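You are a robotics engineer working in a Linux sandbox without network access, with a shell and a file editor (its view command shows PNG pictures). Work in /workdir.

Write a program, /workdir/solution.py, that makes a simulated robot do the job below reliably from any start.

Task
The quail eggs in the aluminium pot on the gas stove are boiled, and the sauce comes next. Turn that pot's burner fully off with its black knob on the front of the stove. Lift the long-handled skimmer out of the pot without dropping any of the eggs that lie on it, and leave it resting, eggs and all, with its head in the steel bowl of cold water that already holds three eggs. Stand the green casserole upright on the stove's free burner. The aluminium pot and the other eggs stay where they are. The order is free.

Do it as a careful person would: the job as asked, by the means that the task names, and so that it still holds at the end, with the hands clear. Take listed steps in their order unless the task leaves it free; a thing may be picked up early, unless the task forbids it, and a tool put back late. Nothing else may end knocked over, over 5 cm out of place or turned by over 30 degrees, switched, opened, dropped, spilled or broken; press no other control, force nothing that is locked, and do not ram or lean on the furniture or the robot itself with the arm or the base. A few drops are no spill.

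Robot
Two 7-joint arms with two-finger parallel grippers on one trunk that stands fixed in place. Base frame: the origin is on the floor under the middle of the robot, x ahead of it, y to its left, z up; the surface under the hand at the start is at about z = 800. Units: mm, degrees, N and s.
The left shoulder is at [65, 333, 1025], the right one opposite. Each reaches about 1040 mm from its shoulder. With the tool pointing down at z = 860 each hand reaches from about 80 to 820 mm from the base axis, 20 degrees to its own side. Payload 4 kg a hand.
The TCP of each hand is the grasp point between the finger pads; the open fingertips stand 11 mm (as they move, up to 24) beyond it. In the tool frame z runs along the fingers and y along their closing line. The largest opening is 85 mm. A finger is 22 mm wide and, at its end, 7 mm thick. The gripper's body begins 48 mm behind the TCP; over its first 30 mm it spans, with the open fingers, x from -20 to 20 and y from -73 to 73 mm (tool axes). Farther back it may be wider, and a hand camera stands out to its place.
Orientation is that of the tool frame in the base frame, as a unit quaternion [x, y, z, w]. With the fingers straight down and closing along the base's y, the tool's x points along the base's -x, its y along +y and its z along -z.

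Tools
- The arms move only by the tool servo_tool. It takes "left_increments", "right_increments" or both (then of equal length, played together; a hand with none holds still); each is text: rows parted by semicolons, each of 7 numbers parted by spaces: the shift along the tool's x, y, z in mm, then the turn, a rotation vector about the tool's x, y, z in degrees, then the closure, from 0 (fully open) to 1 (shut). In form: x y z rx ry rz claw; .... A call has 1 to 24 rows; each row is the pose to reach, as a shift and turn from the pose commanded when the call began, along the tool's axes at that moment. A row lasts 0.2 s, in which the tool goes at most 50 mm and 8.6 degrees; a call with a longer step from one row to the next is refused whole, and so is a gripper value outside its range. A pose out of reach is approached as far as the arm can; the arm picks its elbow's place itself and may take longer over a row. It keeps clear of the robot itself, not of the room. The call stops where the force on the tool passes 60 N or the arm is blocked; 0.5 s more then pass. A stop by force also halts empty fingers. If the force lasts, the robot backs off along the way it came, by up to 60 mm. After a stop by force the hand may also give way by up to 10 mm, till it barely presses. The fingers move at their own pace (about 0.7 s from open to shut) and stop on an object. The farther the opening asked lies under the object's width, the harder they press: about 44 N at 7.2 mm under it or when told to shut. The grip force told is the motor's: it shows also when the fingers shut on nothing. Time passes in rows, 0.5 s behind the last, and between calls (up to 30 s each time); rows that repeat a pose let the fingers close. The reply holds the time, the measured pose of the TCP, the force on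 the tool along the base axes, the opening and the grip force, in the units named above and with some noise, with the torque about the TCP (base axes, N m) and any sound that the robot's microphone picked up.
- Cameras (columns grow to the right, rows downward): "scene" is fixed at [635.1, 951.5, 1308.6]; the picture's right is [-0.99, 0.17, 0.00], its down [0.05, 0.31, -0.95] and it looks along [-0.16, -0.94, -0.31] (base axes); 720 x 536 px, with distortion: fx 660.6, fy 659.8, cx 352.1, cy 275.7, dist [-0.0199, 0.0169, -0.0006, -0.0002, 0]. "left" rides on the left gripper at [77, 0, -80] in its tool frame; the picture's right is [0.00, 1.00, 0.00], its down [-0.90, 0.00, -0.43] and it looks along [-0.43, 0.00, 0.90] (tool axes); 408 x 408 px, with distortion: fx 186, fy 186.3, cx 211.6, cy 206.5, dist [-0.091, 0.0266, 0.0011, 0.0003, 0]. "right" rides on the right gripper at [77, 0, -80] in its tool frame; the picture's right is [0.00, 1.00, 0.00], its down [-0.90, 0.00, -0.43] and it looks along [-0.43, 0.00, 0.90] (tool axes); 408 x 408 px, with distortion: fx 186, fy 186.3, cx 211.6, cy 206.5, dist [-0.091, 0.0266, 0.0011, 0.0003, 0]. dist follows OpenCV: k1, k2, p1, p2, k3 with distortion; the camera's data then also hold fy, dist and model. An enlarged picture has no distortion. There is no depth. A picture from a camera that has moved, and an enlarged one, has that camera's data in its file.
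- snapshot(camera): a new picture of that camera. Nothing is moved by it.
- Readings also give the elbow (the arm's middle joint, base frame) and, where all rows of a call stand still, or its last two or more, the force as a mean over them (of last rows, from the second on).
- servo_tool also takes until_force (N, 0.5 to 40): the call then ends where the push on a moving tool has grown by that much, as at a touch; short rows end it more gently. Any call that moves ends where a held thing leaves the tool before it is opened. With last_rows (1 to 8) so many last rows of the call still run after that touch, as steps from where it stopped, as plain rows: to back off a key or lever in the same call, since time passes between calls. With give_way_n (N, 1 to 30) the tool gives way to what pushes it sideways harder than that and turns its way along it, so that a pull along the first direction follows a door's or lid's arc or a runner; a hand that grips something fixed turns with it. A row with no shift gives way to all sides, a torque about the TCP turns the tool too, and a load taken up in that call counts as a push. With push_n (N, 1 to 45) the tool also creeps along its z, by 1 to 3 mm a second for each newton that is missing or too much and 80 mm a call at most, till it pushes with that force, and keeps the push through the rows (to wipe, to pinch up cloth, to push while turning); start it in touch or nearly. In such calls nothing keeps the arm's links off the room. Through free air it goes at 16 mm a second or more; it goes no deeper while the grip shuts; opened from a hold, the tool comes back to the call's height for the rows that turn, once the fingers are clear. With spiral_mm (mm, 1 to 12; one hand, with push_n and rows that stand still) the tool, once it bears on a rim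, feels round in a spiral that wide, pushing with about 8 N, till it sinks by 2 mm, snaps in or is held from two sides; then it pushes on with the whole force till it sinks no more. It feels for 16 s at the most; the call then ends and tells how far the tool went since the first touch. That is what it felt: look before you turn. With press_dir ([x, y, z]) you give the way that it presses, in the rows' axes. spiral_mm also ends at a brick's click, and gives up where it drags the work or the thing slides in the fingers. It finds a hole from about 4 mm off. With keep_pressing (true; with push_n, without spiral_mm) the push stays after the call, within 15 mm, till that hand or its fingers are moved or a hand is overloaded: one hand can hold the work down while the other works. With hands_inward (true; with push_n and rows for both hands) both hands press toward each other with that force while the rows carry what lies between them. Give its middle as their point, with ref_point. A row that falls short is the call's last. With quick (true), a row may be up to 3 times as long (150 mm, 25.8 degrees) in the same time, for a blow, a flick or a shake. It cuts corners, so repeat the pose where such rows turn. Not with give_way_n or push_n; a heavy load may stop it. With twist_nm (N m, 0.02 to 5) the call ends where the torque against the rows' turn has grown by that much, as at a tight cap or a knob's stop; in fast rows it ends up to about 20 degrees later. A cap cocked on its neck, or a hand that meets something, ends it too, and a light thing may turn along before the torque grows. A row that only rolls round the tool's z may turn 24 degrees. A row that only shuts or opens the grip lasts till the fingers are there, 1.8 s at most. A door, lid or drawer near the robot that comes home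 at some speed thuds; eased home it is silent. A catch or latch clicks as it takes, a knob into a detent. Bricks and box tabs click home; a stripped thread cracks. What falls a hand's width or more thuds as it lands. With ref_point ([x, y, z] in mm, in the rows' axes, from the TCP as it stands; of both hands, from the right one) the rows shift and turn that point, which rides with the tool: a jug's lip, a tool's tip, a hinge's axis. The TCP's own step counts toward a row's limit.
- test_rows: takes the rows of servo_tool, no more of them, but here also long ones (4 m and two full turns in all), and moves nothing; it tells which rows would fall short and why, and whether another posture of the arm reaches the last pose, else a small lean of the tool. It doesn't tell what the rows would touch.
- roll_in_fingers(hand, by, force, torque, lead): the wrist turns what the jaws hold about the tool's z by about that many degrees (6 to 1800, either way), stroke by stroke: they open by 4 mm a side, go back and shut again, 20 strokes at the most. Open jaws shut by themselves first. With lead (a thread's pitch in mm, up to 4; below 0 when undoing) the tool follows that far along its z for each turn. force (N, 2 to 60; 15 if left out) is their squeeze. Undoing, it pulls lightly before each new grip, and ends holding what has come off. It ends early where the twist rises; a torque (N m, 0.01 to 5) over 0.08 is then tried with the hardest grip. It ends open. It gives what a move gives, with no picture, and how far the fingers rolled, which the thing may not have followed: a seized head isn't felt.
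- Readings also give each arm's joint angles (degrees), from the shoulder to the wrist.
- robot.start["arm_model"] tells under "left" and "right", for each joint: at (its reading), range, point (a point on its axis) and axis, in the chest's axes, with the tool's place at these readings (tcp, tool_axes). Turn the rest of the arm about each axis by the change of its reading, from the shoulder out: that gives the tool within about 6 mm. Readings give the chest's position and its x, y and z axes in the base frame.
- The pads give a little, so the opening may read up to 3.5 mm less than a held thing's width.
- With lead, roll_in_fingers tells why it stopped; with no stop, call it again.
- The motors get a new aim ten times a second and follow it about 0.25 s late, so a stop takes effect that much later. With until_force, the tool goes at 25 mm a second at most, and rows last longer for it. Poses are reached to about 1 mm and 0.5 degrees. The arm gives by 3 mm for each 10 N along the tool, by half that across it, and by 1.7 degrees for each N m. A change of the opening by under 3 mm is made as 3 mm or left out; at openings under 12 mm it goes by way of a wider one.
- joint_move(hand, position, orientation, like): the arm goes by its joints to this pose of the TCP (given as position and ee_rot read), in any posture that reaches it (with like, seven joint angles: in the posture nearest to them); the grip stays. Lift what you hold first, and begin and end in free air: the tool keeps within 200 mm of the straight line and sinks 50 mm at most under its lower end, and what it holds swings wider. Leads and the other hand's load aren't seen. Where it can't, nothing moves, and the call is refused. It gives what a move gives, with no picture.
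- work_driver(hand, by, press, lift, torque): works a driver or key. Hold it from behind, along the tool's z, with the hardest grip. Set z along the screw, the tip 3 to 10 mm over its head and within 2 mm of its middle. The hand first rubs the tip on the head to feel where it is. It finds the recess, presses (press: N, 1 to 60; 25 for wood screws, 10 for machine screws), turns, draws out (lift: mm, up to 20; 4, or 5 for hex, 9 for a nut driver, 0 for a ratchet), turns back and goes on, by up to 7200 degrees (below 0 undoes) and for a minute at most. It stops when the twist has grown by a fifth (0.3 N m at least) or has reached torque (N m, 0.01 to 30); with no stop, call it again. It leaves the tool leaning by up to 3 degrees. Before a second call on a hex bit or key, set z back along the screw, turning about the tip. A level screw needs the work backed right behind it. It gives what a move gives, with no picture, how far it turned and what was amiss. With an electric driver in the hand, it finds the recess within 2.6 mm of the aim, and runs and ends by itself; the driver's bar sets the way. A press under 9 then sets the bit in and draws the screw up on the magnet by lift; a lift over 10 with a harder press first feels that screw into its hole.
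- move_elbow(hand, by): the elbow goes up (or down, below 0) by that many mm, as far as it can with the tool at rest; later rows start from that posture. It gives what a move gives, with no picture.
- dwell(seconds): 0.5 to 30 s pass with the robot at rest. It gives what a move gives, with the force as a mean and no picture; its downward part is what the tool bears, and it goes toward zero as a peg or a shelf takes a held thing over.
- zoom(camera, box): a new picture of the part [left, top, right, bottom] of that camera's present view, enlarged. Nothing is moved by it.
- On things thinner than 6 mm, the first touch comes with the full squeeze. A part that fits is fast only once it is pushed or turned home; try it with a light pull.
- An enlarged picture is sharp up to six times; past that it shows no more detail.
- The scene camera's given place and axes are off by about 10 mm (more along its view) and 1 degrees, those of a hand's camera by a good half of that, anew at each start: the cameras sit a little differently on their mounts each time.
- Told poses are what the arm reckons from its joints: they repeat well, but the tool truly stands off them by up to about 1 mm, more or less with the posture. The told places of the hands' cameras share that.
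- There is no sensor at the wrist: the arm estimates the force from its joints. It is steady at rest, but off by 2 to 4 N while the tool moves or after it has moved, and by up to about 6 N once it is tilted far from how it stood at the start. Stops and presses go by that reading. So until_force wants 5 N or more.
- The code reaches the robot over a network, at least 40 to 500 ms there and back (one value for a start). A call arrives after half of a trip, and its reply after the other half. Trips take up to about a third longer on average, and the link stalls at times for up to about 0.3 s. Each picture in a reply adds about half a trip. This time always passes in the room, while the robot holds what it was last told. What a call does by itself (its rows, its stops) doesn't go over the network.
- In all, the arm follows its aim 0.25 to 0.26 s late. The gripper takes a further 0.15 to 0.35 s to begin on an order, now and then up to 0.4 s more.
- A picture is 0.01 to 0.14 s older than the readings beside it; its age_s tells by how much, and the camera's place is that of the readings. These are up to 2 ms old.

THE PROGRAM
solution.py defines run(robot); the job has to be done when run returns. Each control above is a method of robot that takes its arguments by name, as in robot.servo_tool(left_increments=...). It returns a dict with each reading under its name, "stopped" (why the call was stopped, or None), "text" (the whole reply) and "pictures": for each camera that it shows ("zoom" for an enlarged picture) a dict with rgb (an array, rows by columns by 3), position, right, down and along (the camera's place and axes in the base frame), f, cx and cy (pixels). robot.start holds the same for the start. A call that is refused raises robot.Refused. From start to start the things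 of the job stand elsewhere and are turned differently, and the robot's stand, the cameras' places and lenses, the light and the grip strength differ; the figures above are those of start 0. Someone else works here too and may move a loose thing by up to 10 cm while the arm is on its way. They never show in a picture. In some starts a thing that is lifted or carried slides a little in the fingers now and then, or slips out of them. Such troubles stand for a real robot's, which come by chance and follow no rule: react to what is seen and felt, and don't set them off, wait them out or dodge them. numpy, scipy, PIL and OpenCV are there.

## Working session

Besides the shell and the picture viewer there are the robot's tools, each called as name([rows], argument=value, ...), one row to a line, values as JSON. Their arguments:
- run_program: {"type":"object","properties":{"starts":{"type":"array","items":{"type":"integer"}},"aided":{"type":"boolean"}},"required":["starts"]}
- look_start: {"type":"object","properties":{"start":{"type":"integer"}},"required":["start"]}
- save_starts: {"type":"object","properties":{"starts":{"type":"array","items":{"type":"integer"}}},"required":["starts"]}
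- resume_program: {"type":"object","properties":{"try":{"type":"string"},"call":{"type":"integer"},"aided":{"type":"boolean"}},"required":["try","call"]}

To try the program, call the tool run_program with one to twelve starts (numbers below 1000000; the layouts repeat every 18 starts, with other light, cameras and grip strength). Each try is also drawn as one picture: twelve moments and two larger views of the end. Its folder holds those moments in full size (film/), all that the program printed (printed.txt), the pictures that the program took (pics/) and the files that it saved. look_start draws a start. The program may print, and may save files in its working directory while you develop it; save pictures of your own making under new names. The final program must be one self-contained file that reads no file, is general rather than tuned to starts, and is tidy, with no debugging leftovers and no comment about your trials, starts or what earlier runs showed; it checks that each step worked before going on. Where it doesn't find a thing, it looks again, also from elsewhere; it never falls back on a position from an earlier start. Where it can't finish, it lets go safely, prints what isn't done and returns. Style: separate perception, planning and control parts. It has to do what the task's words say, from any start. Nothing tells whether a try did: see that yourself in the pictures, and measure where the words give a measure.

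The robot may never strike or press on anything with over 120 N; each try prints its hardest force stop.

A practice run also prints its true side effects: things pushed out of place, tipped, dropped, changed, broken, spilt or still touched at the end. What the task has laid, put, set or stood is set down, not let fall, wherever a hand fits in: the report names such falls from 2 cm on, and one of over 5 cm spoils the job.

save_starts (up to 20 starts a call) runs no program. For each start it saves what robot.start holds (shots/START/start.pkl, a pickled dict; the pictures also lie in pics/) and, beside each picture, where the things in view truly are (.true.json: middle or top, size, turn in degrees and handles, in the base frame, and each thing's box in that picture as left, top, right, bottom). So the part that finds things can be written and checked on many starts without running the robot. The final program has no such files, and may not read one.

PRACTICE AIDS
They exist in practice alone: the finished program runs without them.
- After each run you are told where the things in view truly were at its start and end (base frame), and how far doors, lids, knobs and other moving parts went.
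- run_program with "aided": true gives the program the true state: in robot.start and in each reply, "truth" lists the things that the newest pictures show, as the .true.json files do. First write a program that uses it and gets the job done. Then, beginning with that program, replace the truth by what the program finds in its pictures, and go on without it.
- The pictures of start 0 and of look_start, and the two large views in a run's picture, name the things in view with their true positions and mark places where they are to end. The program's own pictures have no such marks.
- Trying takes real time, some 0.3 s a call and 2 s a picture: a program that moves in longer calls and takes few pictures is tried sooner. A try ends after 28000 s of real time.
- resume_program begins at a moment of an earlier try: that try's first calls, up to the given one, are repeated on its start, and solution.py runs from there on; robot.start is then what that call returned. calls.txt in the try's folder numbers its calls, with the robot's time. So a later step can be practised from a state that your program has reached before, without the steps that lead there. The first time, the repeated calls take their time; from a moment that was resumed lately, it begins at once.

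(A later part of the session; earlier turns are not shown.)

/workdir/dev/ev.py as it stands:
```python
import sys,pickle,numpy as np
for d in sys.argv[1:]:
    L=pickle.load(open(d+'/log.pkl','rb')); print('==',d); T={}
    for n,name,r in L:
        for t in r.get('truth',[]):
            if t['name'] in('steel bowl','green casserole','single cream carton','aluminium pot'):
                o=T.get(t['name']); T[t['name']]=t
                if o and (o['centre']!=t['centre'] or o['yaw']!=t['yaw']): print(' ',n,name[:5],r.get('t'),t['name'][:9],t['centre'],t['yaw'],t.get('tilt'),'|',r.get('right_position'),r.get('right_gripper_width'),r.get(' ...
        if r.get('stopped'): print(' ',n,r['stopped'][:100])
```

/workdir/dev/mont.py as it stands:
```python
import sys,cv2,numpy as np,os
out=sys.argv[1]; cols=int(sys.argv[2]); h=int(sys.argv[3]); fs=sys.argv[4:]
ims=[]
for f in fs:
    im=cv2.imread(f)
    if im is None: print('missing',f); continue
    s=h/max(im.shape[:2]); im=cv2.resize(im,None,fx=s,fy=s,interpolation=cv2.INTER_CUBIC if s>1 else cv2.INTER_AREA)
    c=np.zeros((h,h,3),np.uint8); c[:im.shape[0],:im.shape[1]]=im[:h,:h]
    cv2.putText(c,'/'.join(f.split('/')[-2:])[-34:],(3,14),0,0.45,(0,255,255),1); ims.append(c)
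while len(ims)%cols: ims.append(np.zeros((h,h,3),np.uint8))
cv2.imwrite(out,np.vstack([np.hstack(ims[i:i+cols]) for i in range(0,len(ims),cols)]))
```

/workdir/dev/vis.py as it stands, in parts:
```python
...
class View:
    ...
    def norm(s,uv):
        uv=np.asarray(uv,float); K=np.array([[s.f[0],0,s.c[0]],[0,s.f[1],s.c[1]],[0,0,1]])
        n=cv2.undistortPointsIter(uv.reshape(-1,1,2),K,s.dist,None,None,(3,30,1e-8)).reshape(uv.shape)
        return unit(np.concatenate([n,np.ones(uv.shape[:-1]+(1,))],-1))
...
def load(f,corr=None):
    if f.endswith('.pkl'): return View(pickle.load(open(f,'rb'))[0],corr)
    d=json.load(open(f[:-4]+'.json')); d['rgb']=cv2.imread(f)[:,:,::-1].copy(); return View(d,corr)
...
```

run_program(starts=[11,12,13,14,15,16,17,22,21,18], aided=true)

```text
start 11: the program ran to its end; ended at 189 s after 84 calls; force stops 0; side effects: cold bowl was pushed out of place; picture: runs/011_start11/film.png
truly, at the start (base frame, mm): left burner knob middle [539.0, 250.0, 851.0], turned to 100.0 degrees (shut 0.0, open 160.0); skimmer middle [735.0, 163.0, 1042.0], turned -121.0 degrees; steel bowl middle [418.0, 305.0, 843.0], turned -7.0 degrees; green casserole middle [316.0, -153.0, 865.0], turned 102.0 degrees; right burner top [765.0, -118.0, 928.0], turned -90.0 degrees; right burner knob middle [539.0, -118.0, 851.0], turned to 0.0 degrees (shut 0.0, open 160.0); lid middle [510.0, -350.0, 931.0], turned -100.0 degrees; single cream carton middle [510.0, -350.0, 866.0], turned -100.0 degrees
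truly, at the end (base frame, mm): left burner knob middle [539.0, 250.0, 851.0], turned to 0.0 degrees (shut 0.0, open 160.0); skimmer middle [436.0, 227.0, 897.0], turned -95.0 degrees; steel bowl middle [443.0, 330.0, 843.0], turned -44.0 degrees; green casserole middle [769.0, -118.0, 993.0], turned -90.0 degrees; right burner knob middle [539.0, -118.0, 851.0], turned to 0.0 degrees (shut 0.0, open 160.0); quail egg middle [446.0, 379.0, 856.0], turned 67.0 degrees; quail egg middle [419.0, 373.0, 861.0], turned 74.0 degrees; quail egg middle [473.0, 369.0, 856.0], turned -13.0 degrees; quail egg middle [437.0, 352.0, 850.0], turned -20.0 degrees; quail egg middle [409.0, 344.0, 855.0], turned 82.0 degrees; quail egg middle [477.0, 344.0, 851.0], turned 137.0 degrees; quail egg middle [431.0, 326.0, 846.0], turned 144.0 degrees; quail egg middle [460.0, 320.0, 847.0], turned -135.0 degrees; lid middle [510.0, -350.0, 931.0], turned -100.0 degrees; gas stove middle [736.0, 60.0, 855.0], turned -90.0 degrees; single cream carton middle [510.0, -350.0, 866.0], turned -100.0 degrees
truly, parts that move: left burner knob turns from 0 (shut) to 160 (open) degrees: 100 at the start, -0 to 100 on the way, 0 at the end; right burner knob turns from 0 (shut) to 160 (open) degrees: 0 at the start, 0 to 0 on the way, 0 at the end

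start 12: the program ran to its end; ended at 166 s after 84 calls; force stops 0; side effects: none; picture: runs/011_start12/film.png
truly, at the start (base frame, mm): left burner knob middle [539.0, 200.0, 851.0], turned to 100.0 degrees (shut 0.0, open 160.0); skimmer middle [735.0, 113.0, 1042.0], turned -121.0 degrees; steel bowl middle [413.0, 337.0, 843.0], turned -97.0 degrees; green casserole middle [328.0, -76.0, 865.0], turned 108.0 degrees; right burner top [765.0, -168.0, 928.0], turned -90.0 degrees; right burner knob middle [539.0, -168.0, 851.0], turned to 0.0 degrees (shut 0.0, open 160.0); burner cap middle [765.0, -168.0, 908.0], turned -90.0 degrees; gas stove middle [736.0, 10.0, 855.0], turned -90.0 degrees; pan support middle [772.0, -178.0, 910.0], turned -54.0 degrees; lid middle [510.0, -400.0, 931.0], turned -100.0 degrees; aluminium pot middle [765.0, 200.0, 984.0], turned -90.0 degrees; quail egg middle [772.0, 196.0, 975.0], turned 122.0 degrees; quail egg middle [758.0, 222.0, 981.0], turned 59.0 degrees; quail egg middle [795.0, 177.0, 979.0], turned -162.0 degrees; quail egg middle [777.0, 248.0, 985.0], turned 59.0 degrees
truly, at the end (base frame, mm): left burner knob middle [539.0, 200.0, 851.0], turned to 0.0 degrees (shut 0.0, open 160.0); skimmer middle [412.0, 235.0, 897.0], turned -90.0 degrees; steel bowl middle [413.0, 337.0, 843.0], turned -97.0 degrees; green casserole middle [764.0, -167.0, 993.0], turned -90.0 degrees; right burner knob middle [539.0, -168.0, 851.0], turned to 0.0 degrees (shut 0.0, open 160.0); quail egg middle [412.0, 388.0, 855.0], turned 70.0 degrees; quail egg middle [386.0, 379.0, 858.0], turned 74.0 degrees; quail egg middle [440.0, 379.0, 857.0], turned -11.0 degrees; quail egg middle [406.0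, 359.0, 848.0], turned -21.0 degrees; quail egg middle [447.0, 354.0, 853.0], turned 137.0 degrees; quail egg middle [379.0, 349.0, 852.0], turned 88.0 degrees; quail egg middle [433.0, 329.0, 848.0], turned -130.0 degrees; quail egg middle [403.0, 334.0, 844.0], turned 151.0 degrees; gas stove middle [736.0, 10.0, 855.0], turned -90.0 degrees; burner cap middle [765.0, -168.0, 908.0], turned -90.0 degrees; pan support middle [772.0, -178.0, 910.0], turned -54.0 degrees
truly, parts that move: left burner knob turns from 0 (shut) to 160 (open) degrees: 100 at the start, -0 to 100 on the way, 0 at the end; right burner knob turns from 0 (shut) to 160 (open) degrees: 0 at the start, 0 to 0 on the way, 0 at the end

start 13: the program ran to its end; ended at 179 s after 84 calls; force stops 0; side effects: none; picture: runs/011_start13/film.png
truly, at the start (base frame, mm): left burner knob middle [539.0, 200.0, 851.0], turned to 100.0 degrees (shut 0.0, open 160.0); skimmer middle [735.0, 113.0, 1042.0], turned -121.0 degrees; steel bowl middle [357.0, 143.0, 843.0], turned 123.0 degrees; green casserole middle [380.0, -220.0, 865.0], turned -90.0 degrees; right burner top [765.0, -168.0, 928.0], turned -90.0 degrees; right burner knob middle [539.0, -168.0, 851.0], turned to 0.0 degrees (shut 0.0, open 160.0); lid middle [510.0, -400.0, 931.0], turned -100.0 degrees; single cream carton middle [510.0, -400.0, 866.0], turned -100.0 degrees
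truly, at the end (base frame, mm): left burner knob middle [539.0, 200.0, 851.0], turned to 0.0 degrees (shut 0.0, open 160.0); skimmer middle [365.0, 40.0, 897.0], turned -87.0 degrees; steel bowl middle [357.0, 143.0, 843.0], turned 123.0 degrees; green casserole middle [769.0, -166.0, 993.0], turned 90.0 degrees; right burner knob middle [539.0, -168.0, 851.0], turned to 0.0 degrees (shut 0.0, open 160.0); lid middle [510.0, -400.0, 931.0], turned -100.0 degrees; single cream carton middle [510.0, -400.0, 866.0], turned -100.0 degrees; quail egg middle [353.0, 192.0, 856.0], turned 80.0 degrees; quail egg middle [382.0, 186.0, 855.0], turned -1.0 degrees; quail egg middle [327.0, 179.0, 857.0], turned 69.0 degrees; quail egg middle [353.0, 162.0, 848.0], turned -15.0 degrees; quail egg middle [390.0, 161.0, 851.0], turned 152.0 degrees; quail egg middle [321.0, 148.0, 855.0], turned 86.0 degrees; quail egg middle [375.0, 136.0, 847.0], turned -121.0 degrees; quail egg middle [346.0, 137.0, 845.0], turned 153.0 degrees; burner cap middle [765.0, -168.0, 908.0], turned -90.0 degrees
truly, parts that move: left burner knob turns from 0 (shut) to 160 (open) degrees: 100 at the start, -0 to 100 on the way, 0 at the end; right burner knob turns from 0 (shut) to 160 (open) degrees: 0 at the start, 0 to 0 on the way, 0 at the end

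start 14: the program ran to its end; ended at 146 s after 84 calls; force stops 0; side effects: none; picture: runs/011_start14/film.png
truly, at the start (base frame, mm): left burner knob middle [539.0, 250.0, 851.0], turned to 100.0 degrees (shut 0.0, open 160.0); skimmer middle [735.0, 163.0, 1042.0], turned -121.0 degrees; steel bowl middle [314.0, 266.0, 843.0], turned 138.0 degrees; green casserole middle [332.0, -255.0, 865.0], turned 89.0 degrees; right burner top [765.0, -118.0, 928.0], turned -90.0 degrees; right burner knob middle [539.0, -118.0, 851.0], turned to 0.0 degrees (shut 0.0, open 160.0); lid middle [510.0, -350.0, 931.0], turned -100.0 degrees; single cream carton middle [510.0, -350.0, 866.0], turned -100.0 degrees
truly, at the end (base frame, mm): left burner knob middle [539.0, 250.0, 851.0], turned to 0.0 degrees (shut 0.0, open 160.0); skimmer middle [329.0, 166.0, 898.0], turned -86.0 degrees; steel bowl middle [314.0, 266.0, 843.0], turned 138.0 degrees; green casserole middle [766.0, -117.0, 993.0], turned -90.0 degrees; right burner knob middle [539.0, -118.0, 851.0], turned to 0.0 degrees (shut 0.0, open 160.0); quail egg middle [308.0, 316.0, 853.0], turned 79.0 degrees; quail egg middle [283.0, 305.0, 860.0], turned 67.0 degrees; quail egg middle [337.0, 311.0, 851.0], turned -2.0 degrees; quail egg middle [303.0, 286.0, 849.0], turned -15.0 degrees; quail egg middle [344.0, 287.0, 846.0], turned 153.0 degrees; quail egg middle [279.0, 273.0, 857.0], turned 92.0 degrees; quail egg middle [302.0, 260.0, 846.0], turned 154.0 degrees; lid middle [510.0, -350.0, 931.0], turned -100.0 degrees; quail egg middle [332.0, 260.0, 845.0], turned -121.0 degrees; single cream carton middle [510.0, -350.0, 866.0], turned -100.0 degrees; burner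 cap middle [765.0, -118.0, 908.0], turned -90.0 degrees
truly, parts that move: left burner knob turns from 0 (shut) to 160 (open) degrees: 100 at the start, -0 to 100 on the way, 0 at the end; right burner knob turns from 0 (shut) to 160 (open) degrees: 0 at the start, 0 to 0 on the way, 0 at the end; top counter unit drawer slides from 0 (shut) to 475 (open) mm: 0 at the start, 0 to 0 on the way, 0 at the end

start 15: the program ran to its end; ended at 140 s after 84 calls; force stops 0; side effects: none; picture: runs/011_start15/film.png
truly, at the start (base frame, mm): left burner knob middle [539.0, 150.0, 851.0], turned to 100.0 degrees (shut 0.0, open 160.0); skimmer middle [735.0, 63.0, 1042.0], turned -121.0 degrees; steel bowl middle [321.0, 250.0, 843.0], turned 10.0 degrees; green casserole middle [365.0, -107.0, 865.0], turned 93.0 degrees; right burner top [765.0, -218.0, 928.0], turned -90.0 degrees; right burner knob middle [539.0, -218.0, 851.0], turned to 0.0 degrees (shut 0.0, open 160.0); lid middle [510.0, -450.0, 931.0], turned -100.0 degrees
truly, at the end (base frame, mm): left burner knob middle [539.0, 150.0, 851.0], turned to 0.0 degrees (shut 0.0, open 160.0); skimmer middle [333.0, 162.0, 893.0], turned -78.0 degrees; steel bowl middle [321.0, 250.0, 843.0], turned 10.0 degrees; green casserole middle [767.0, -218.0, 993.0], turned -90.0 degrees; right burner knob middle [539.0, -218.0, 851.0], turned to 0.0 degrees (shut 0.0, open 160.0); quail egg middle [327.0, 309.0, 857.0], turned 2.0 degrees; quail egg middle [298.0, 312.0, 856.0], turned 82.0 degrees; quail egg middle [274.0, 298.0, 860.0], turned 89.0 degrees; quail egg middle [339.0, 287.0, 852.0], turned 150.0 degrees; quail egg middle [298.0, 283.0, 849.0], turned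 -6.0 degrees; quail egg middle [273.0, 266.0, 853.0], turned 101.0 degrees; quail egg middle [330.0, 259.0, 847.0], turned -117.0 degrees; quail egg middle [300.0, 257.0, 844.0], turned 163.0 degrees; lid middle [510.0, -450.0, 931.0], turned -100.0 degrees; gas stove middle [736.0, -40.0, 855.0], turned -90.0 degrees; single cream carton middle [510.0, -450.0, 866.0], turned -100.0 degrees
truly, parts that move: left burner knob turns from 0 (shut) to 160 (open) degrees: 100 at the start, 0 to 100 on the way, 0 at the end; right burner knob turns from 0 (shut) to 160 (open) degrees: 0 at the start, 0 to 0 on the way, 0 at the end

start 16: the program ran to its end; ended at 135 s after 86 calls; force stops 0; side effects: none; picture: runs/011_start16/film.png
truly, at the start (base frame, mm): left burner knob middle [539.0, 200.0, 851.0], turned to 100.0 degrees (shut 0.0, open 160.0); skimmer middle [735.0, 113.0, 1042.0], turned -121.0 degrees; steel bowl middle [315.0, 22.0, 843.0], turned 55.0 degrees; green casserole middle [299.0, -312.0, 865.0], turned 92.0 degrees; right burner top [765.0, -168.0, 928.0], turned -90.0 degrees; lid middle [510.0, -400.0, 931.0], turned -100.0 degrees; right burner knob middle [539.0, -168.0, 851.0], turned to 0.0 degrees (shut 0.0, open 160.0)
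truly, at the end (base frame, mm): left burner knob middle [539.0, 200.0, 851.0], turned to 0.0 degrees (shut 0.0, open 160.0); skimmer middle [331.0, -80.0, 897.0], turned -81.0 degrees; steel bowl middle [315.0, 22.0, 843.0], turned 55.0 degrees; green casserole middle [767.0, -170.0, 993.0], turned -101.0 degrees; lid middle [507.0, -400.0, 931.0], turned -93.0 degrees; single cream carton middle [507.0, -400.0, 866.0], turned -93.0 degrees; right burner knob middle [539.0, -168.0, 851.0], turned to 0.0 degrees (shut 0.0, open 160.0); quail egg middle [306.0, 69.0, 855.0], turned 82.0 degrees; quail egg middle [335.0, 64.0, 855.0], turned 0.0 degrees; quail egg middle [280.0, 56.0, 857.0], turned 71.0 degrees; quail egg middle [343.0, 39.0, 851.0], turned 160.0 degrees; quail egg middle [304.0, 39.0, 849.0], turned -10.0 degrees; quail egg middle [279.0, 24.0, 853.0], turned 95.0 degrees; quail egg middle [334.0, 11.0, 850.0], turned -116.0 degrees; quail egg middle [305.0, 13.0, 846.0], turned 154.0 degrees; wooden spatula middle [710.0, -400.0, 806.0], turned -2.0 degrees
truly, parts that move: left burner knob turns from 0 (shut) to 160 (open) degrees: 100 at the start, -0 to 100 on the way, 0 at the end; right burner knob turns from 0 (shut) to 160 (open) degrees: 0 at the start, 0 to 0 on the way, 0 at the end

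start 17: the program ran to its end; ended at 142 s after 84 calls; force stops 0; side effects: none; picture: runs/011_start17/film.png
truly, at the start (base frame, mm): left burner knob middle [539.0, 150.0, 851.0], turned to 100.0 degrees (shut 0.0, open 160.0); skimmer middle [735.0, 63.0, 1042.0], turned -121.0 degrees; steel bowl middle [358.0, 129.0, 843.0], turned 178.0 degrees; green casserole middle [340.0, -206.0, 865.0], turned -70.0 degrees; right burner top [765.0, -218.0, 928.0], turned -90.0 degrees; quail egg middle [758.0, 172.0, 981.0], turned 59.0 degrees; aluminium pot middle [765.0, 150.0, 984.0], turned -90.0 degrees; quail egg middle [777.0, 197.0, 985.0], turned 59.0 degrees; quail egg middle [772.0, 146.0, 975.0], turned 122.0 degrees; quail egg middle [787.0, 170.0, 975.0], turned -60.0 degrees; right burner knob middle [539.0, -218.0, 851.0], turned to 0.0 degrees (shut 0.0, open 160.0); quail egg middle [795.0, 127.0, 979.0], turned -162.0 degrees; pan support middle [765.0, 137.0, 910.0], turned -90.0 degrees; quail egg middle [810.0, 190.0, 980.0], turned 39.0 degrees
truly, at the end (base frame, mm): left burner knob middle [539.0, 150.0, 851.0], turned to 0.0 degrees (shut 0.0, open 160.0); skimmer middle [364.0, 28.0, 897.0], turned -89.0 degrees; steel bowl middle [358.0, 129.0, 843.0], turned 178.0 degrees; green casserole middle [766.0, -218.0, 993.0], turned 90.0 degrees; right burner knob middle [539.0, -218.0, 851.0], turned to 0.0 degrees (shut 0.0, open 160.0); lid middle [510.0, -450.0, 931.0], turned -100.0 degrees; quail egg middle [353.0, 179.0, 856.0], turned 75.0 degrees; quail egg middle [327.0, 170.0, 861.0], turned 79.0 degrees; quail egg middle [382.0, 173.0, 855.0], turned -5.0 degrees; single cream carton middle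 [510.0, -450.0, 866.0], turned -100.0 degrees; quail egg middle [347.0, 150.0, 850.0], turned -14.0 degrees; quail egg middle [389.0, 148.0, 850.0], turned 151.0 degrees; quail egg middle [321.0, 139.0, 857.0], turned 90.0 degrees; quail egg middle [344.0, 125.0, 847.0], turned 154.0 degrees; quail egg middle [374.0, 123.0, 847.0], turned -124.0 degrees; burner cap middle [765.0, -218.0, 908.0], turned -90.0 degrees
truly, parts that move: left burner knob turns from 0 (shut) to 160 (open) degrees: 100 at the start, 0 to 100 on the way, 0 at the end; right burner knob turns from 0 (shut) to 160 (open) degrees: 0 at the start, 0 to 0 on the way, 0 at the end

start 22: the program ran to its end; ended at 151 s after 84 calls; force stops 0; side effects: none; picture: runs/011_start22/film.png
truly, at the start (base frame, mm): left burner knob middle [539.0, 200.0, 851.0], turned to 100.0 degrees (shut 0.0, open 160.0); skimmer middle [735.0, 113.0, 1042.0], turned -121.0 degrees; steel bowl middle [406.0, 215.0, 843.0], turned -5.0 degrees; green casserole middle [380.0, -220.0, 865.0], turned -90.0 degrees; right burner top [765.0, -168.0, 928.0], turned -90.0 degrees; right burner knob middle [539.0, -168.0, 851.0], turned to 0.0 degrees (shut 0.0, open 160.0); lid middle [510.0, -400.0, 931.0], turned -100.0 degrees; quail egg middle [758.0, 222.0, 981.0], turned 59.0 degrees; aluminium pot middle [765.0, 200.0, 984.0], turned -90.0 degrees; quail egg middle [777.0, 247.0, 985.0], turned 59.0 degrees; quail egg middle [772.0, 196.0, 975.0], turned 122.0 degrees; quail egg middle [787.0, 220.0, 975.0], turned -60.0 degrees
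truly, at the end (base frame, mm): left burner knob middle [539.0, 200.0, 851.0], turned to 0.0 degrees (shut 0.0, open 160.0); skimmer middle [408.0, 128.0, 892.0], turned -88.0 degrees; steel bowl middle [406.0, 215.0, 843.0], turned -5.0 degrees; green casserole middle [767.0, -169.0, 993.0], turned 90.0 degrees; right burner knob middle [539.0, -168.0, 851.0], turned to 0.0 degrees (shut 0.0, open 160.0); quail egg middle [396.0, 282.0, 857.0], turned 72.0 degrees; quail egg middle [370.0, 272.0, 862.0], turned 77.0 degrees; quail egg middle [424.0, 275.0, 856.0], turned -10.0 degrees; quail egg middle [390.0, 253.0, 849.0], turned -21.0 degrees; quail egg middle [432.0, 251.0, 850.0], turned 144.0 degrees; quail egg middle [365.0, 241.0, 855.0], turned 92.0 degrees; lid middle [510.0, -400.0, 931.0], turned -100.0 degrees; quail egg middle [389.0, 228.0, 844.0], turned 154.0 degrees; quail egg middle [419.0, 224.0, 846.0], turned -129.0 degrees; single cream carton middle [510.0, -400.0, 866.0], turned -100.0 degrees; burner cap middle [765.0, -168.0, 908.0], turned -90.0 degrees
truly, parts that move: left burner knob turns from 0 (shut) to 160 (open) degrees: 100 at the start, -0 to 100 on the way, 0 at the end; right burner knob turns from 0 (shut) to 160 (open) degrees: 0 at the start, 0 to 0 on the way, 0 at the end

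start 21: the program ran to its end; ended at 132 s after 84 calls; force stops 0; side effects: none; picture: runs/011_start21/film.png
truly, at the start (base frame, mm): left burner knob middle [539.0, 250.0, 851.0], turned to 100.0 degrees (shut 0.0, open 160.0); skimmer middle [735.0, 163.0, 1042.0], turned -121.0 degrees; steel bowl middle [374.0, 371.0, 843.0], turned 180.0 degrees; green casserole middle [339.0, -126.0, 865.0], turned -83.0 degrees; right burner top [765.0, -118.0, 928.0], turned -90.0 degrees; right burner knob middle [539.0, -118.0, 851.0], turned to 0.0 degrees (shut 0.0, open 160.0); lid middle [510.0, -350.0, 931.0], turned -100.0 degrees
truly, at the end (base frame, mm): left burner knob middle [539.0, 250.0, 851.0], turned to 0.0 degrees (shut 0.0, open 160.0); skimmer middle [379.0, 268.0, 897.0], turned -88.0 degrees; steel bowl middle [374.0, 371.0, 843.0], turned 180.0 degrees; green casserole middle [766.0, -120.0, 993.0], turned 90.0 degrees; right burner knob middle [539.0, -118.0, 851.0], turned to 0.0 degrees (shut 0.0, open 160.0); quail egg middle [372.0, 419.0, 857.0], turned 77.0 degrees; quail egg middle [400.0, 412.0, 858.0], turned -6.0 degrees; quail egg middle [346.0, 410.0, 860.0], turned 77.0 degrees; quail egg middle [367.0, 390.0, 851.0], turned -14.0 degrees; quail egg middle [406.0, 387.0, 853.0], turned 144.0 degrees; quail egg middle [339.0, 379.0, 856.0], turned 96.0 degrees; quail egg middle [364.0, 364.0, 848.0], turned 146.0 degrees; quail egg middle [393.0, 360.0, 850.0], turned -123.0 degrees; gas stove middle [736.0, 60.0, 855.0], turned -90.0 degrees; lid middle [510.0, -350.0, 931.0], turned -100.0 degrees; single cream carton middle [510.0, -350.0, 866.0], turned -100.0 degrees
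truly, parts that move: left burner knob turns from 0 (shut) to 160 (open) degrees: 100 at the start, -0 to 100 on the way, 0 at the end; right burner knob turns from 0 (shut) to 160 (open) degrees: 0 at the start, 0 to 0 on the way, 0 at the end

start 18: the program ran to its end; ended at 133 s after 84 calls; force stops 0; side effects: none; picture: runs/011_start18/film.png
truly, at the start (base frame, mm): left burner knob middle [539.0, 200.0, 851.0], turned to 100.0 degrees (shut 0.0, open 160.0); skimmer middle [735.0, 113.0, 1042.0], turned -121.0 degrees; steel bowl middle [412.0, 269.0, 843.0], turned -97.0 degrees; green casserole middle [352.0, -67.0, 865.0], turned -110.0 degrees; right burner top [765.0, -168.0, 928.0], turned -90.0 degrees; right burner knob middle [539.0, -168.0, 851.0], turned to 0.0 degrees (shut 0.0, open 160.0); lid middle [510.0, -400.0, 931.0], turned -100.0 degrees; single cream carton middle [510.0, -400.0, 866.0], turned -100.0 degrees
truly, at the end (base frame, mm): left burner knob middle [539.0, 200.0, 851.0], turned to 0.0 degrees (shut 0.0, open 160.0); skimmer middle [409.0, 166.0, 897.0], turned -90.0 degrees; steel bowl middle [412.0, 269.0, 843.0], turned -97.0 degrees; green casserole middle [765.0, -166.0, 993.0], turned 90.0 degrees; right burner knob middle [539.0, -168.0, 851.0], turned to 0.0 degrees (shut 0.0, open 160.0); quail egg middle [408.0, 319.0, 855.0], turned 73.0 degrees; quail egg middle [436.0, 311.0, 857.0], turned -8.0 degrees; quail egg middle [381.0, 311.0, 858.0], turned 68.0 degrees; quail egg middle [443.0, 286.0, 853.0], turned 138.0 degrees; quail egg middle [407.0, 290.0, 847.0], turned -16.0 degrees; quail egg middle [375.0, 280.0, 851.0], turned 87.0 degrees; quail egg middle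 [428.0, 261.0, 848.0], turned -128.0 degrees; quail egg middle [399.0, 265.0, 844.0], turned 150.0 degrees; lid middle [510.0, -400.0, 931.0], turned -100.0 degrees; single cream carton middle [510.0, -400.0, 866.0], turned -100.0 degrees; gas stove middle [736.0, 10.0, 855.0], turned -90.0 degrees
truly, parts that move: left burner knob turns from 0 (shut) to 160 (open) degrees: 100 at the start, -0 to 100 on the way, 0 at the end; right burner knob turns from 0 (shut) to 160 (open) degrees: 0 at the start, 0 to 0 on the way, 0 at the end
```

```bash
cd /workdir; python3 dev/ev.py runs/011_start11 | cut -c1-130 | head -20; python3 dev/ev.py runs/011_start16 | cut -c1-130; for s in 12 13 14 15 17 18 21 22; do python3 dev/ev.py runs/011_start$s | head -3 | cut -c1-130; done; sed -n 8,22p runs/011_start11/dbg.txt | cut -c1-180; grep -l TEXT runs/011*/dbg.txt
```

```text
== runs/011_start11
  21 servo 45.1 steel bow [439.0, 321.0, 850.0] -35.0 7 | [450.9, -5.9, 1063.4] 85.3 0.0
  22 servo 47.1 steel bow [441.0, 323.0, 851.0] -38.0 8 | [450.5, -5.6, 1063.5] 85.3 0.0
  23 servo 53.0 steel bow [442.0, 324.0, 851.0] -39.0 9 | [450.5, -5.7, 1063.5] 85.3 0.1
  24 servo 55.0 steel bow [441.0, 323.0, 851.0] -38.0 9 | [450.3, -5.7, 1063.6] 85.3 0.0
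  25 servo 62.0 steel bow [441.0, 326.0, 849.0] -40.0 6 | [450.7, -5.6, 1063.4] 85.3 0.0
  26 servo 65.8 steel bow [443.0, 330.0, 843.0] -44.0 0 | [450.9, -5.6, 1063.3] 85.3 0.0
  36 servo 82.8 green cas [317.0, -153.0, 867.0] 102.0 1 | [421.4, -130.6, 895.7] 7.1 38.0
  37 servo 85.7 green cas [315.0, -152.0, 923.0] 102.0 4 | [420.4, -130.4, 945.8] 6.8 37.7
  38 servo 88.0 green cas [315.0, -154.0, 998.0] 102.0 4 | [420.0, -131.1, 1021.2] 6.8 37.9
  40 servo 90.0 green cas [314.0, -153.0, 997.0] 102.0 3 | [419.2, -130.2, 1021.2] 6.8 38.0
  41 servo 95.8 green cas [466.0, -187.0, 1028.0] -16.0 4 | [436.1, -290.5, 1051.4] 6.5 37.9
  42 servo 100.2 green cas [562.0, -207.0, 1052.0] -90.0 6 | [453.9, -206.9, 1071.2] 6.1 37.4
  43 servo 103.9 green cas [747.0, -177.0, 1054.0] -90.0 6 | [639.2, -178.1, 1074.4] 6.1 37.5
  44 servo 105.7 green cas [768.0, -117.0, 1042.0] -90.0 5 | [659.6, -117.3, 1063.3] 6.1 37.7
  45 snaps None green cas [767.0, -117.0, 1042.0] -90.0 5 | None None None
  46 servo 110.4 green cas [766.0, -118.0, 1000.0] -90.0 6 | [658.1, -118.4, 1020.2] 6.1 37.2
  47 servo 113.0 green cas [769.0, -118.0, 993.0] -90.0 0 | [658.7, -118.9, 1017.7] 50.0 0.0
== runs/011_start16
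  32 servo 48.1 green cas [337.0, -360.0, 865.0] 91.0 0 | [435.2, -307.1, 958.4] 50.4 0.0
  33 snaps None green cas [338.0, -361.0, 865.0] 91.0 0 | None None None
  34 servo 49.2 green cas [352.0, -379.0, 865.0] 91.0 0 | [474.4, -359.4, 959.1] 50.4 0.1
  36 servo 51.1 single cr [510.0, -401.0, 867.0] -100.0 0 | [444.0, -358.5, 896.1] 50.4 0.1
  38 servo 53.6 green cas [338.0, -361.0, 866.0] 80.0 1 | [444.9, -358.9, 895.5] 9.2 26.8
  38 servo 53.6 single cr [507.0, -400.0, 866.0] -93.0 0 | [444.9, -358.9, 895.5] 9.2 26.8
  39 servo 56.8 green cas [341.0, -361.0, 904.0] 80.0 7 | [445.1, -359.3, 947.2] 13.6 26.9
  40 servo 58.4 green cas [340.0, -360.0, 975.0] 80.0 8 | [443.9, -359.1, 1019.9] 13.2 26.6
  42 servo 59.3 green cas [341.0, -361.0, 977.0] 80.0 8 | [444.3, -358.7, 1021.6] 13.2 26.5
  43 servo 65.0 green cas [480.0, -297.0, 1008.0] -37.0 8 | [433.7, -389.3, 1052.8] 13.2 27.3
  44 servo 68.5 green cas [559.0, -259.0, 1028.0] -101.0 8 | [455.1, -258.3, 1072.2] 13.2 27.0
  45 servo 71.8 green cas [743.0, -229.0, 1028.0] -101.0 8 | [639.0, -227.8, 1073.1] 13.2 26.5
  46 servo 73.3 green cas [763.0, -169.0, 1017.0] -101.0 9 | [659.1, -167.9, 1063.3] 13.2 26.9
  47 snaps None green cas [763.0, -169.0, 1018.0] -101.0 8 | None None None
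  48 servo 77.2 green cas [767.0, -170.0, 994.0] -101.0 0 | [659.0, -168.7, 1025.8] 10.0 26.7
  48 stopped in row 15 (right hand): the force on the tool changed by as much as was asked; the commanded
  49 servo 79.6 green cas [767.0, -170.0, 993.0] -101.0 0 | [659.7, -168.5, 1024.9] 49.6 0.1
== runs/011_start12
  36 servo 65.6 green cas [328.0, -76.0, 866.0] 108.0 0 | [429.3, -43.2, 896.5] 8.0 22.6
  37 servo 69.1 green cas [332.0, -76.0, 900.0] 108.0 8 | [429.1, -43.2, 945.5] 11.6 22.9
== runs/011_start13
  36 servo 70.4 green cas [378.0, -220.0, 871.0] -90.0 5 | [485.9, -219.7, 892.9] 5.4 40.8
  37 servo 74.0 green cas [380.0, -221.0, 934.0] -90.0 8 | [488.5, -219.8, 949.3] 5.4 40.9
== runs/011_start14
  36 servo 56.4 green cas [332.0, -255.0, 866.0] 89.0 0 | [439.0, -256.8, 896.2] 7.5 34.8
  37 servo 58.9 green cas [331.0, -256.0, 921.0] 89.0 3 | [438.7, -256.9, 946.6] 7.5 35.1
== runs/011_start15
  37 servo 57.2 green cas [368.0, -106.0, 902.0] 93.0 7 | [471.5, -101.2, 945.7] 11.2 25.5
  38 servo 59.0 green cas [369.0, -108.0, 977.0] 93.0 8 | [472.0, -102.1, 1021.3] 11.6 24.4
== runs/011_start17
  36 servo 54.1 green cas [340.0, -206.0, 866.0] -70.0 0 | [440.4, -169.7, 896.3] 7.7 29.7
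  37 servo 57.3 green cas [342.0, -206.0, 903.0] -70.0 7 | [439.9, -170.3, 946.5] 10.8 30.0
== runs/011_start18
  36 servo 51.1 green cas [352.0, -67.0, 866.0] -110.0 0 | [452.4, -103.1, 896.2] 7.6 26.1
  37 servo 53.5 green cas [356.0, -68.0, 902.0] -110.0 7 | [453.0, -104.2, 945.9] 11.2 26.0
== runs/011_start21
  36 servo 48.6 green cas [340.0, -126.0, 866.0] -83.0 1 | [445.7, -113.1, 896.2] 7.8 31.0
  37 servo 51.7 green cas [341.0, -126.0, 903.0] -83.0 6 | [444.9, -113.2, 945.4] 10.8 30.7
== runs/011_start22
  36 servo 56.2 green cas [380.0, -220.0, 866.0] -90.0 0 | [485.4, -220.2, 895.7] 8.0 20.9
  37 servo 58.8 green cas [385.0, -219.0, 901.0] -90.0 8 | [487.2, -219.1, 946.4] 12.2 20.8
left at [ 525.4  257.5 1051. ] err 1.6 0.3 F [-0.1, 0.6, -1.3] M [-0.04, -0.06, -0.12] w 36.4 0.0 J [148.9, -35.0, 111.8, 78.8, 32.4, 87.2, 145.0]
left at [525.1 255.2 921. ] err 1.2 0.6 F [0.2, -0.9, -0.5] M [0.31, -0.14, 0.06] w 36.4 0.1 J [150.0, -42.5, 117.3, 93.7, 39.5, 69.2, 138.8]
   # 21 servo_tool 45.1 left burner knob [[539.0, 250.0, 851.0], None, None, 3.2]
   # 21 servo_tool 45.1 steel bowl [[439.0, 321.0, 850.0], -35.0, 7, None]
left at [527.9 255.2 862.8] err 6.2 0.4 F [0.5, -1.1, 9.6] M [0.04, -0.24, 0.04] w 42.5 1.1 J [152.3, -46.7, 121.5, 98.1, 45.2, 61.6, 134.0]
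   # 22 servo_tool 47.1 left burner knob [[539.0, 250.0, 851.0], None, None, -0.0]
   # 22 servo_tool 47.1 steel bowl [[441.0, 323.0, 851.0], -38.0, 8, None]
left at [527.5 253.  862.8] err 6.7 0.6 F [0.5, 6.1, 20.5] M [-0.29, -0.25, -0.13] w 36.0 15.1 J [152.2, -46.7, 121.2, 98.5, 45.4, 61.2, 133.7]
   # 23 servo_tool 53.0 steel bowl [[442.0, 324.0, 851.0], -39.0, 9, None]
left grip 35.4 14.7 [-0.2, 5.8, 20.3] [-0.38, -0.36, -0.08]
   # 24 servo_tool 55.0 steel bowl [[441.0, 323.0, 851.0], -38.0, 9, None]
left at [526.8 251.4 862.2] err 5.6 0.4 F [-1.6, 7.8, 33.9] M [-0.27, 0.09, -0.2] w 35.7 14.2 J [155.9, -46.7, 123.0, 97.1, 46.6, 64.2, 131.6]
   # 25 servo_tool 62.0 skimmer [[735.0, 164.0, 1042.0], -121.0, 3, None]
   # 25 servo_tool 62.0 steel bowl [[441.0, 326.0, 849.0], -40.0, 6, None]
left grip 36.4 2.0 [-0.9, 1.1, 4.4] [0.11, 0.04, -0.15]
```

```bash
cd /workdir && d=runs/011_start11; e=runs/011_start16; python3 dev/mont.py dev/m.jpg 4 420 $d/{v6z,v7,v8z,l1}.png $e/{c0,c1,c2,c3}.png
```

```text
(no output)
```

View /workdir/dev/m.jpg

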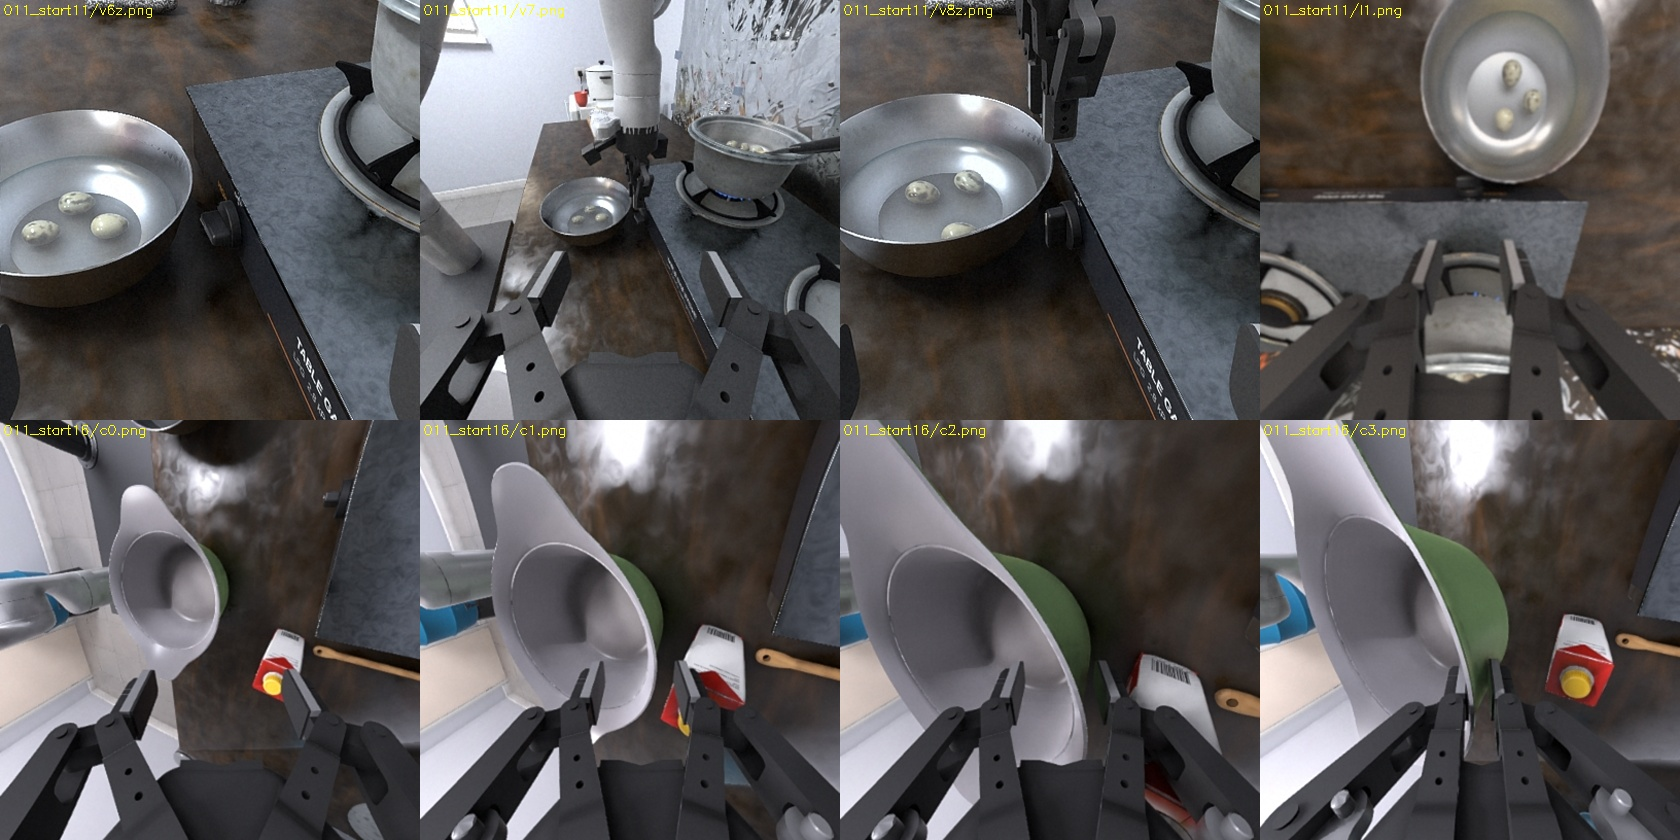

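```bash
cd /workdir && cat > dev/slide.py <<'E'
import sys,pickle,numpy as np
from scipy.spatial.transform import Rotation as Rot
for d in sys.argv[1:]:
    L=pickle.load(open(d+'/log.pkl','rb')); o={'skimmer':[],'green casserole':[]}
    for n,name,r in L:
        if r.get('right_grasp_force',0)>10:
            p=np.array(r['right_position']); R=Rot.from_quat(r['right_ee_rot']).as_matrix()
            for t in r.get('truth',[]):
                if t['name'] in o:
                    q=R.T@(np.array(t['centre'])-p)
                    if np.linalg.norm(q)<(170 if t['name']=='skimmer' else 135) and abs(q[0])<40: o[t['name']].append(q)
    print(d[5:],*[(k[:5],len(v),np.round(v[1]).tolist(),np.round(np.ptp(v[1:-1],axis=0)).tolist()) for k,v in o.items() if len(v)>3])
E
python3 dev/slide.py runs/009* runs/010* runs/011*; python3 - <<'E'
import pickle
L=pickle.load(open('/workdir/runs/011_start16/log.pkl','rb'))
print(L[47][2]['text'][:900]); print(L[0][2].keys())
import glob
for f in sorted(glob.glob('/workdir/shots/*/start.pkl')):
    s=pickle.load(open(f,'rb')); print(f.split('/')[-2],s['left_position'],s['right_position'],s['right_ee_rot'],s['chest position'],s['left_joint angles'][-1],s['right_joint angles'][-1])
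E
```

```text
009_start0 ('skimm', 11, [1.0, -5.0, 154.0], [1.0, 2.0, 1.0]) ('green', 8, [-1.0, -88.0, 66.0], [2.0, 1.0, 1.0])
009_start1 ('skimm', 11, [1.0, -7.0, 153.0], [1.0, 2.0, 1.0]) ('green', 7, [0.0, -87.0, 68.0], [1.0, 3.0, 5.0])
009_start2 ('skimm', 11, [-1.0, -6.0, 153.0], [1.0, 1.0, 1.0]) ('green', 7, [-0.0, -75.0, 84.0], [1.0, 2.0, 2.0])
009_start3 ('green', 4, [-1.0, -73.0, 85.0], [1.0, 1.0, 0.0])
010_start10 ('skimm', 11, [-1.0, -6.0, 153.0], [1.0, 1.0, 1.0]) ('green', 8, [-1.0, -73.0, 85.0], [1.0, 1.0, 1.0])
010_start5 ('skimm', 11, [2.0, -6.0, 153.0], [1.0, 1.0, 0.0]) ('green', 9, [1.0, -73.0, 84.0], [1.0, 1.0, 1.0])
010_start6 ('skimm', 11, [0.0, -6.0, 154.0], [1.0, 1.0, 1.0]) ('green', 8, [0.0, -89.0, 65.0], [1.0, 1.0, 1.0])
010_start7 ('skimm', 11, [-0.0, -5.0, 154.0], [1.0, 1.0, 1.0]) ('green', 9, [-1.0, -73.0, 86.0], [2.0, 1.0, 1.0])
010_start8 ('skimm', 11, [-0.0, -7.0, 153.0], [1.0, 1.0, 1.0]) ('green', 9, [-0.0, -85.0, 70.0], [1.0, 1.0, 3.0])
010_start9 ('skimm', 11, [1.0, -5.0, 153.0], [2.0, 2.0, 1.0]) ('green', 9, [-2.0, -90.0, 63.0], [3.0, 2.0, 1.0])
011_start11 ('skimm', 11, [0.0, -7.0, 153.0], [1.0, 1.0, 1.0]) ('green', 9, [0.0, -85.0, 70.0], [1.0, 3.0, 4.0])
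011_start12 ('skimm', 11, [1.0, -6.0, 154.0], [1.0, 1.0, 1.0]) ('green', 9, [-1.0, -72.0, 86.0], [1.0, 1.0, 1.0])
011_start13 ('skimm', 11, [-0.0, -6.0, 153.0], [1.0, 1.0, 1.0]) ('green', 9, [-1.0, -89.0, 64.0], [1.0, 1.0, 1.0])
011_start14 ('skimm', 11, [-1.0, -6.0, 154.0], [1.0, 1.0, 1.0]) ('green', 9, [-0.0, -84.0, 72.0], [1.0, 2.0, 3.0])
011_start15 ('skimm', 11, [1.0, -6.0, 153.0], [1.0, 0.0, 0.0]) ('green', 9, [0.0, -73.0, 85.0], [1.0, 1.0, 1.0])
011_start16 ('skimm', 11, [1.0, -5.0, 153.0], [1.0, 1.0, 1.0]) ('green', 9, [0.0, -73.0, 86.0], [1.0, 1.0, 1.0])
011_start17 ('skimm', 11, [-1.0, -6.0, 154.0], [1.0, 1.0, 1.0]) ('green', 9, [-1.0, -73.0, 86.0], [1.0, 1.0, 1.0])
011_start18 ('skimm', 11, [0.0, -5.0, 153.0], [2.0, 1.0, 1.0]) ('green', 9, [1.0, -73.0, 86.0], [2.0, 1.0, 1.0])
011_start21 ('skimm', 11, [0.0, -6.0, 153.0], [1.0, 2.0, 1.0]) ('green', 9, [-0.0, -74.0, 85.0], [1.0, 1.0, 1.0])
011_start22 ('skimm', 11, [0.0, -6.0, 153.0], [1.0, 1.0, 1.0]) ('green', 9, [0.0, -71.0, 86.0], [1.0, 1.0, 2.0])
taken
dict_keys(['stopped', 'text', 't', 'left_position', 'left_ee_rot', 'left_force', 'left_moment', 'left_gripper_width', 'left_grasp_force', 'left_joint angles', 'left_elbow', 'right_position', 'right_ee_rot', 'right_force', 'right_moment', 'right_gripper_width', 'right_grasp_force', 'right_joint angles', 'right_elbow', 'chest position', 'chest axes', 'truth', 'arm_model'])
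0 [320.5, 196.7, 1220.4] [363.8, -95.1, 1141.4] [-0.001, 1.0, 0.001, 0.001] [-0.1, 0.0, 1024.8] 151.8 142.3
1 [399.0, 228.8, 1141.4] [426.7, -171.9, 1141.3] [0.0, 1.0, 0.0, 0.001] [-0.0, -0.0, 1024.9] 161.8 147.5
10 [352.3, 132.2, 1221.2] [425.5, -175.2, 1141.1] [0.001, 1.0, 0.0, 0.0] [0.0, 0.0, 1025.0] 146.1 147.9
11 [318.6, 199.1, 1215.9] [368.3, -77.0, 1141.1] [0.0, 1.0, 0.0, 0.0] [-0.0, 0.1, 1024.7] 152.4 140.7
12 [372.4, 269.5, 1175.0] [457.3, -48.1, 1141.3] [0.0, 1.0, 0.001, 0.0] [0.2, 0.2, 1024.8] 169.1 141.6
13 [346.2, 147.5, 1183.9] [355.9, -122.0, 1168.5] [0.0, 1.0, 0.0, 0.001] [-0.1, -0.0, 1024.8] 147.2 144.4
14 [291.8, 237.6, 1256.7] [369.3, -71.0, 1141.3] [0.0, 1.0, 0.0, 0.0] [0.1, -0.1, 1024.7] 153.4 139.7
15 [331.4, 177.8, 1216.9] [364.4, -94.9, 1141.2] [0.0, 1.0, 0.0, 0.0] [0.0, 0.1, 1024.9] 150.9 142.2
16 [360.8, 106.1, 1179.4] [329.9, -180.1, 1219.7] [0.0, 1.0, 0.0, 0.0] [0.3, -0.0, 1024.7] 143.9 151.2
17 [405.9, 217.5, 1141.2] [348.6, -140.8, 1218.1] [0.0, 1.0, 0.0, 0.0] [0.0, 0.2, 1024.7] 136.2 146.7
2 [421.9, 182.6, 1140.9] [366.9, -82.4, 1140.9] [0.0, 1.0, 0.0, 0.0] [0.1, 0.0, 1024.8] 152.2 140.4
3 [372.5, 270.4, 1196.1] [369.2, -72.6, 1141.2] [0.0, 1.0, 0.0, 0.0] [0.1, 0.2, 1024.9] 146.8 140.3
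4 [401.4, 224.9, 1141.1] [434.8, -149.7, 1141.1] [0.0, 1.0, 0.0, 0.0] [0.1, -0.0, 1024.8] 156.9 144.9
5 [373.2, 269.2, 1141.3] [371.9, -56.0, 1141.1] [0.0, 1.0, 0.001, 0.0] [0.1, -0.1, 1024.9] -157.2 139.3
6 [319.9, 198.1, 1219.3] [364.9, -90.4, 1141.1] [0.0, 1.0, 0.0, 0.0] [0.0, 0.0, 1024.8] 150.5 141.5
7 [398.9, 228.4, 1141.6] [355.1, -123.1, 1204.6] [0.0, 1.0, 0.0, 0.0] [0.1, 0.0, 1024.8] 155.3 145.4
8 [344.5, 150.3, 1209.6] [363.0, -97.1, 1180.4] [0.001, 1.0, 0.0, 0.0] [0.1, 0.0, 1024.8] 147.6 141.9
9 [352.6, 130.1, 1221.5] [361.2, -102.2, 1141.3] [0.001, 1.0, 0.001, 0.0] [-0.0, 0.2, 1024.8] 143.9 142.8
```

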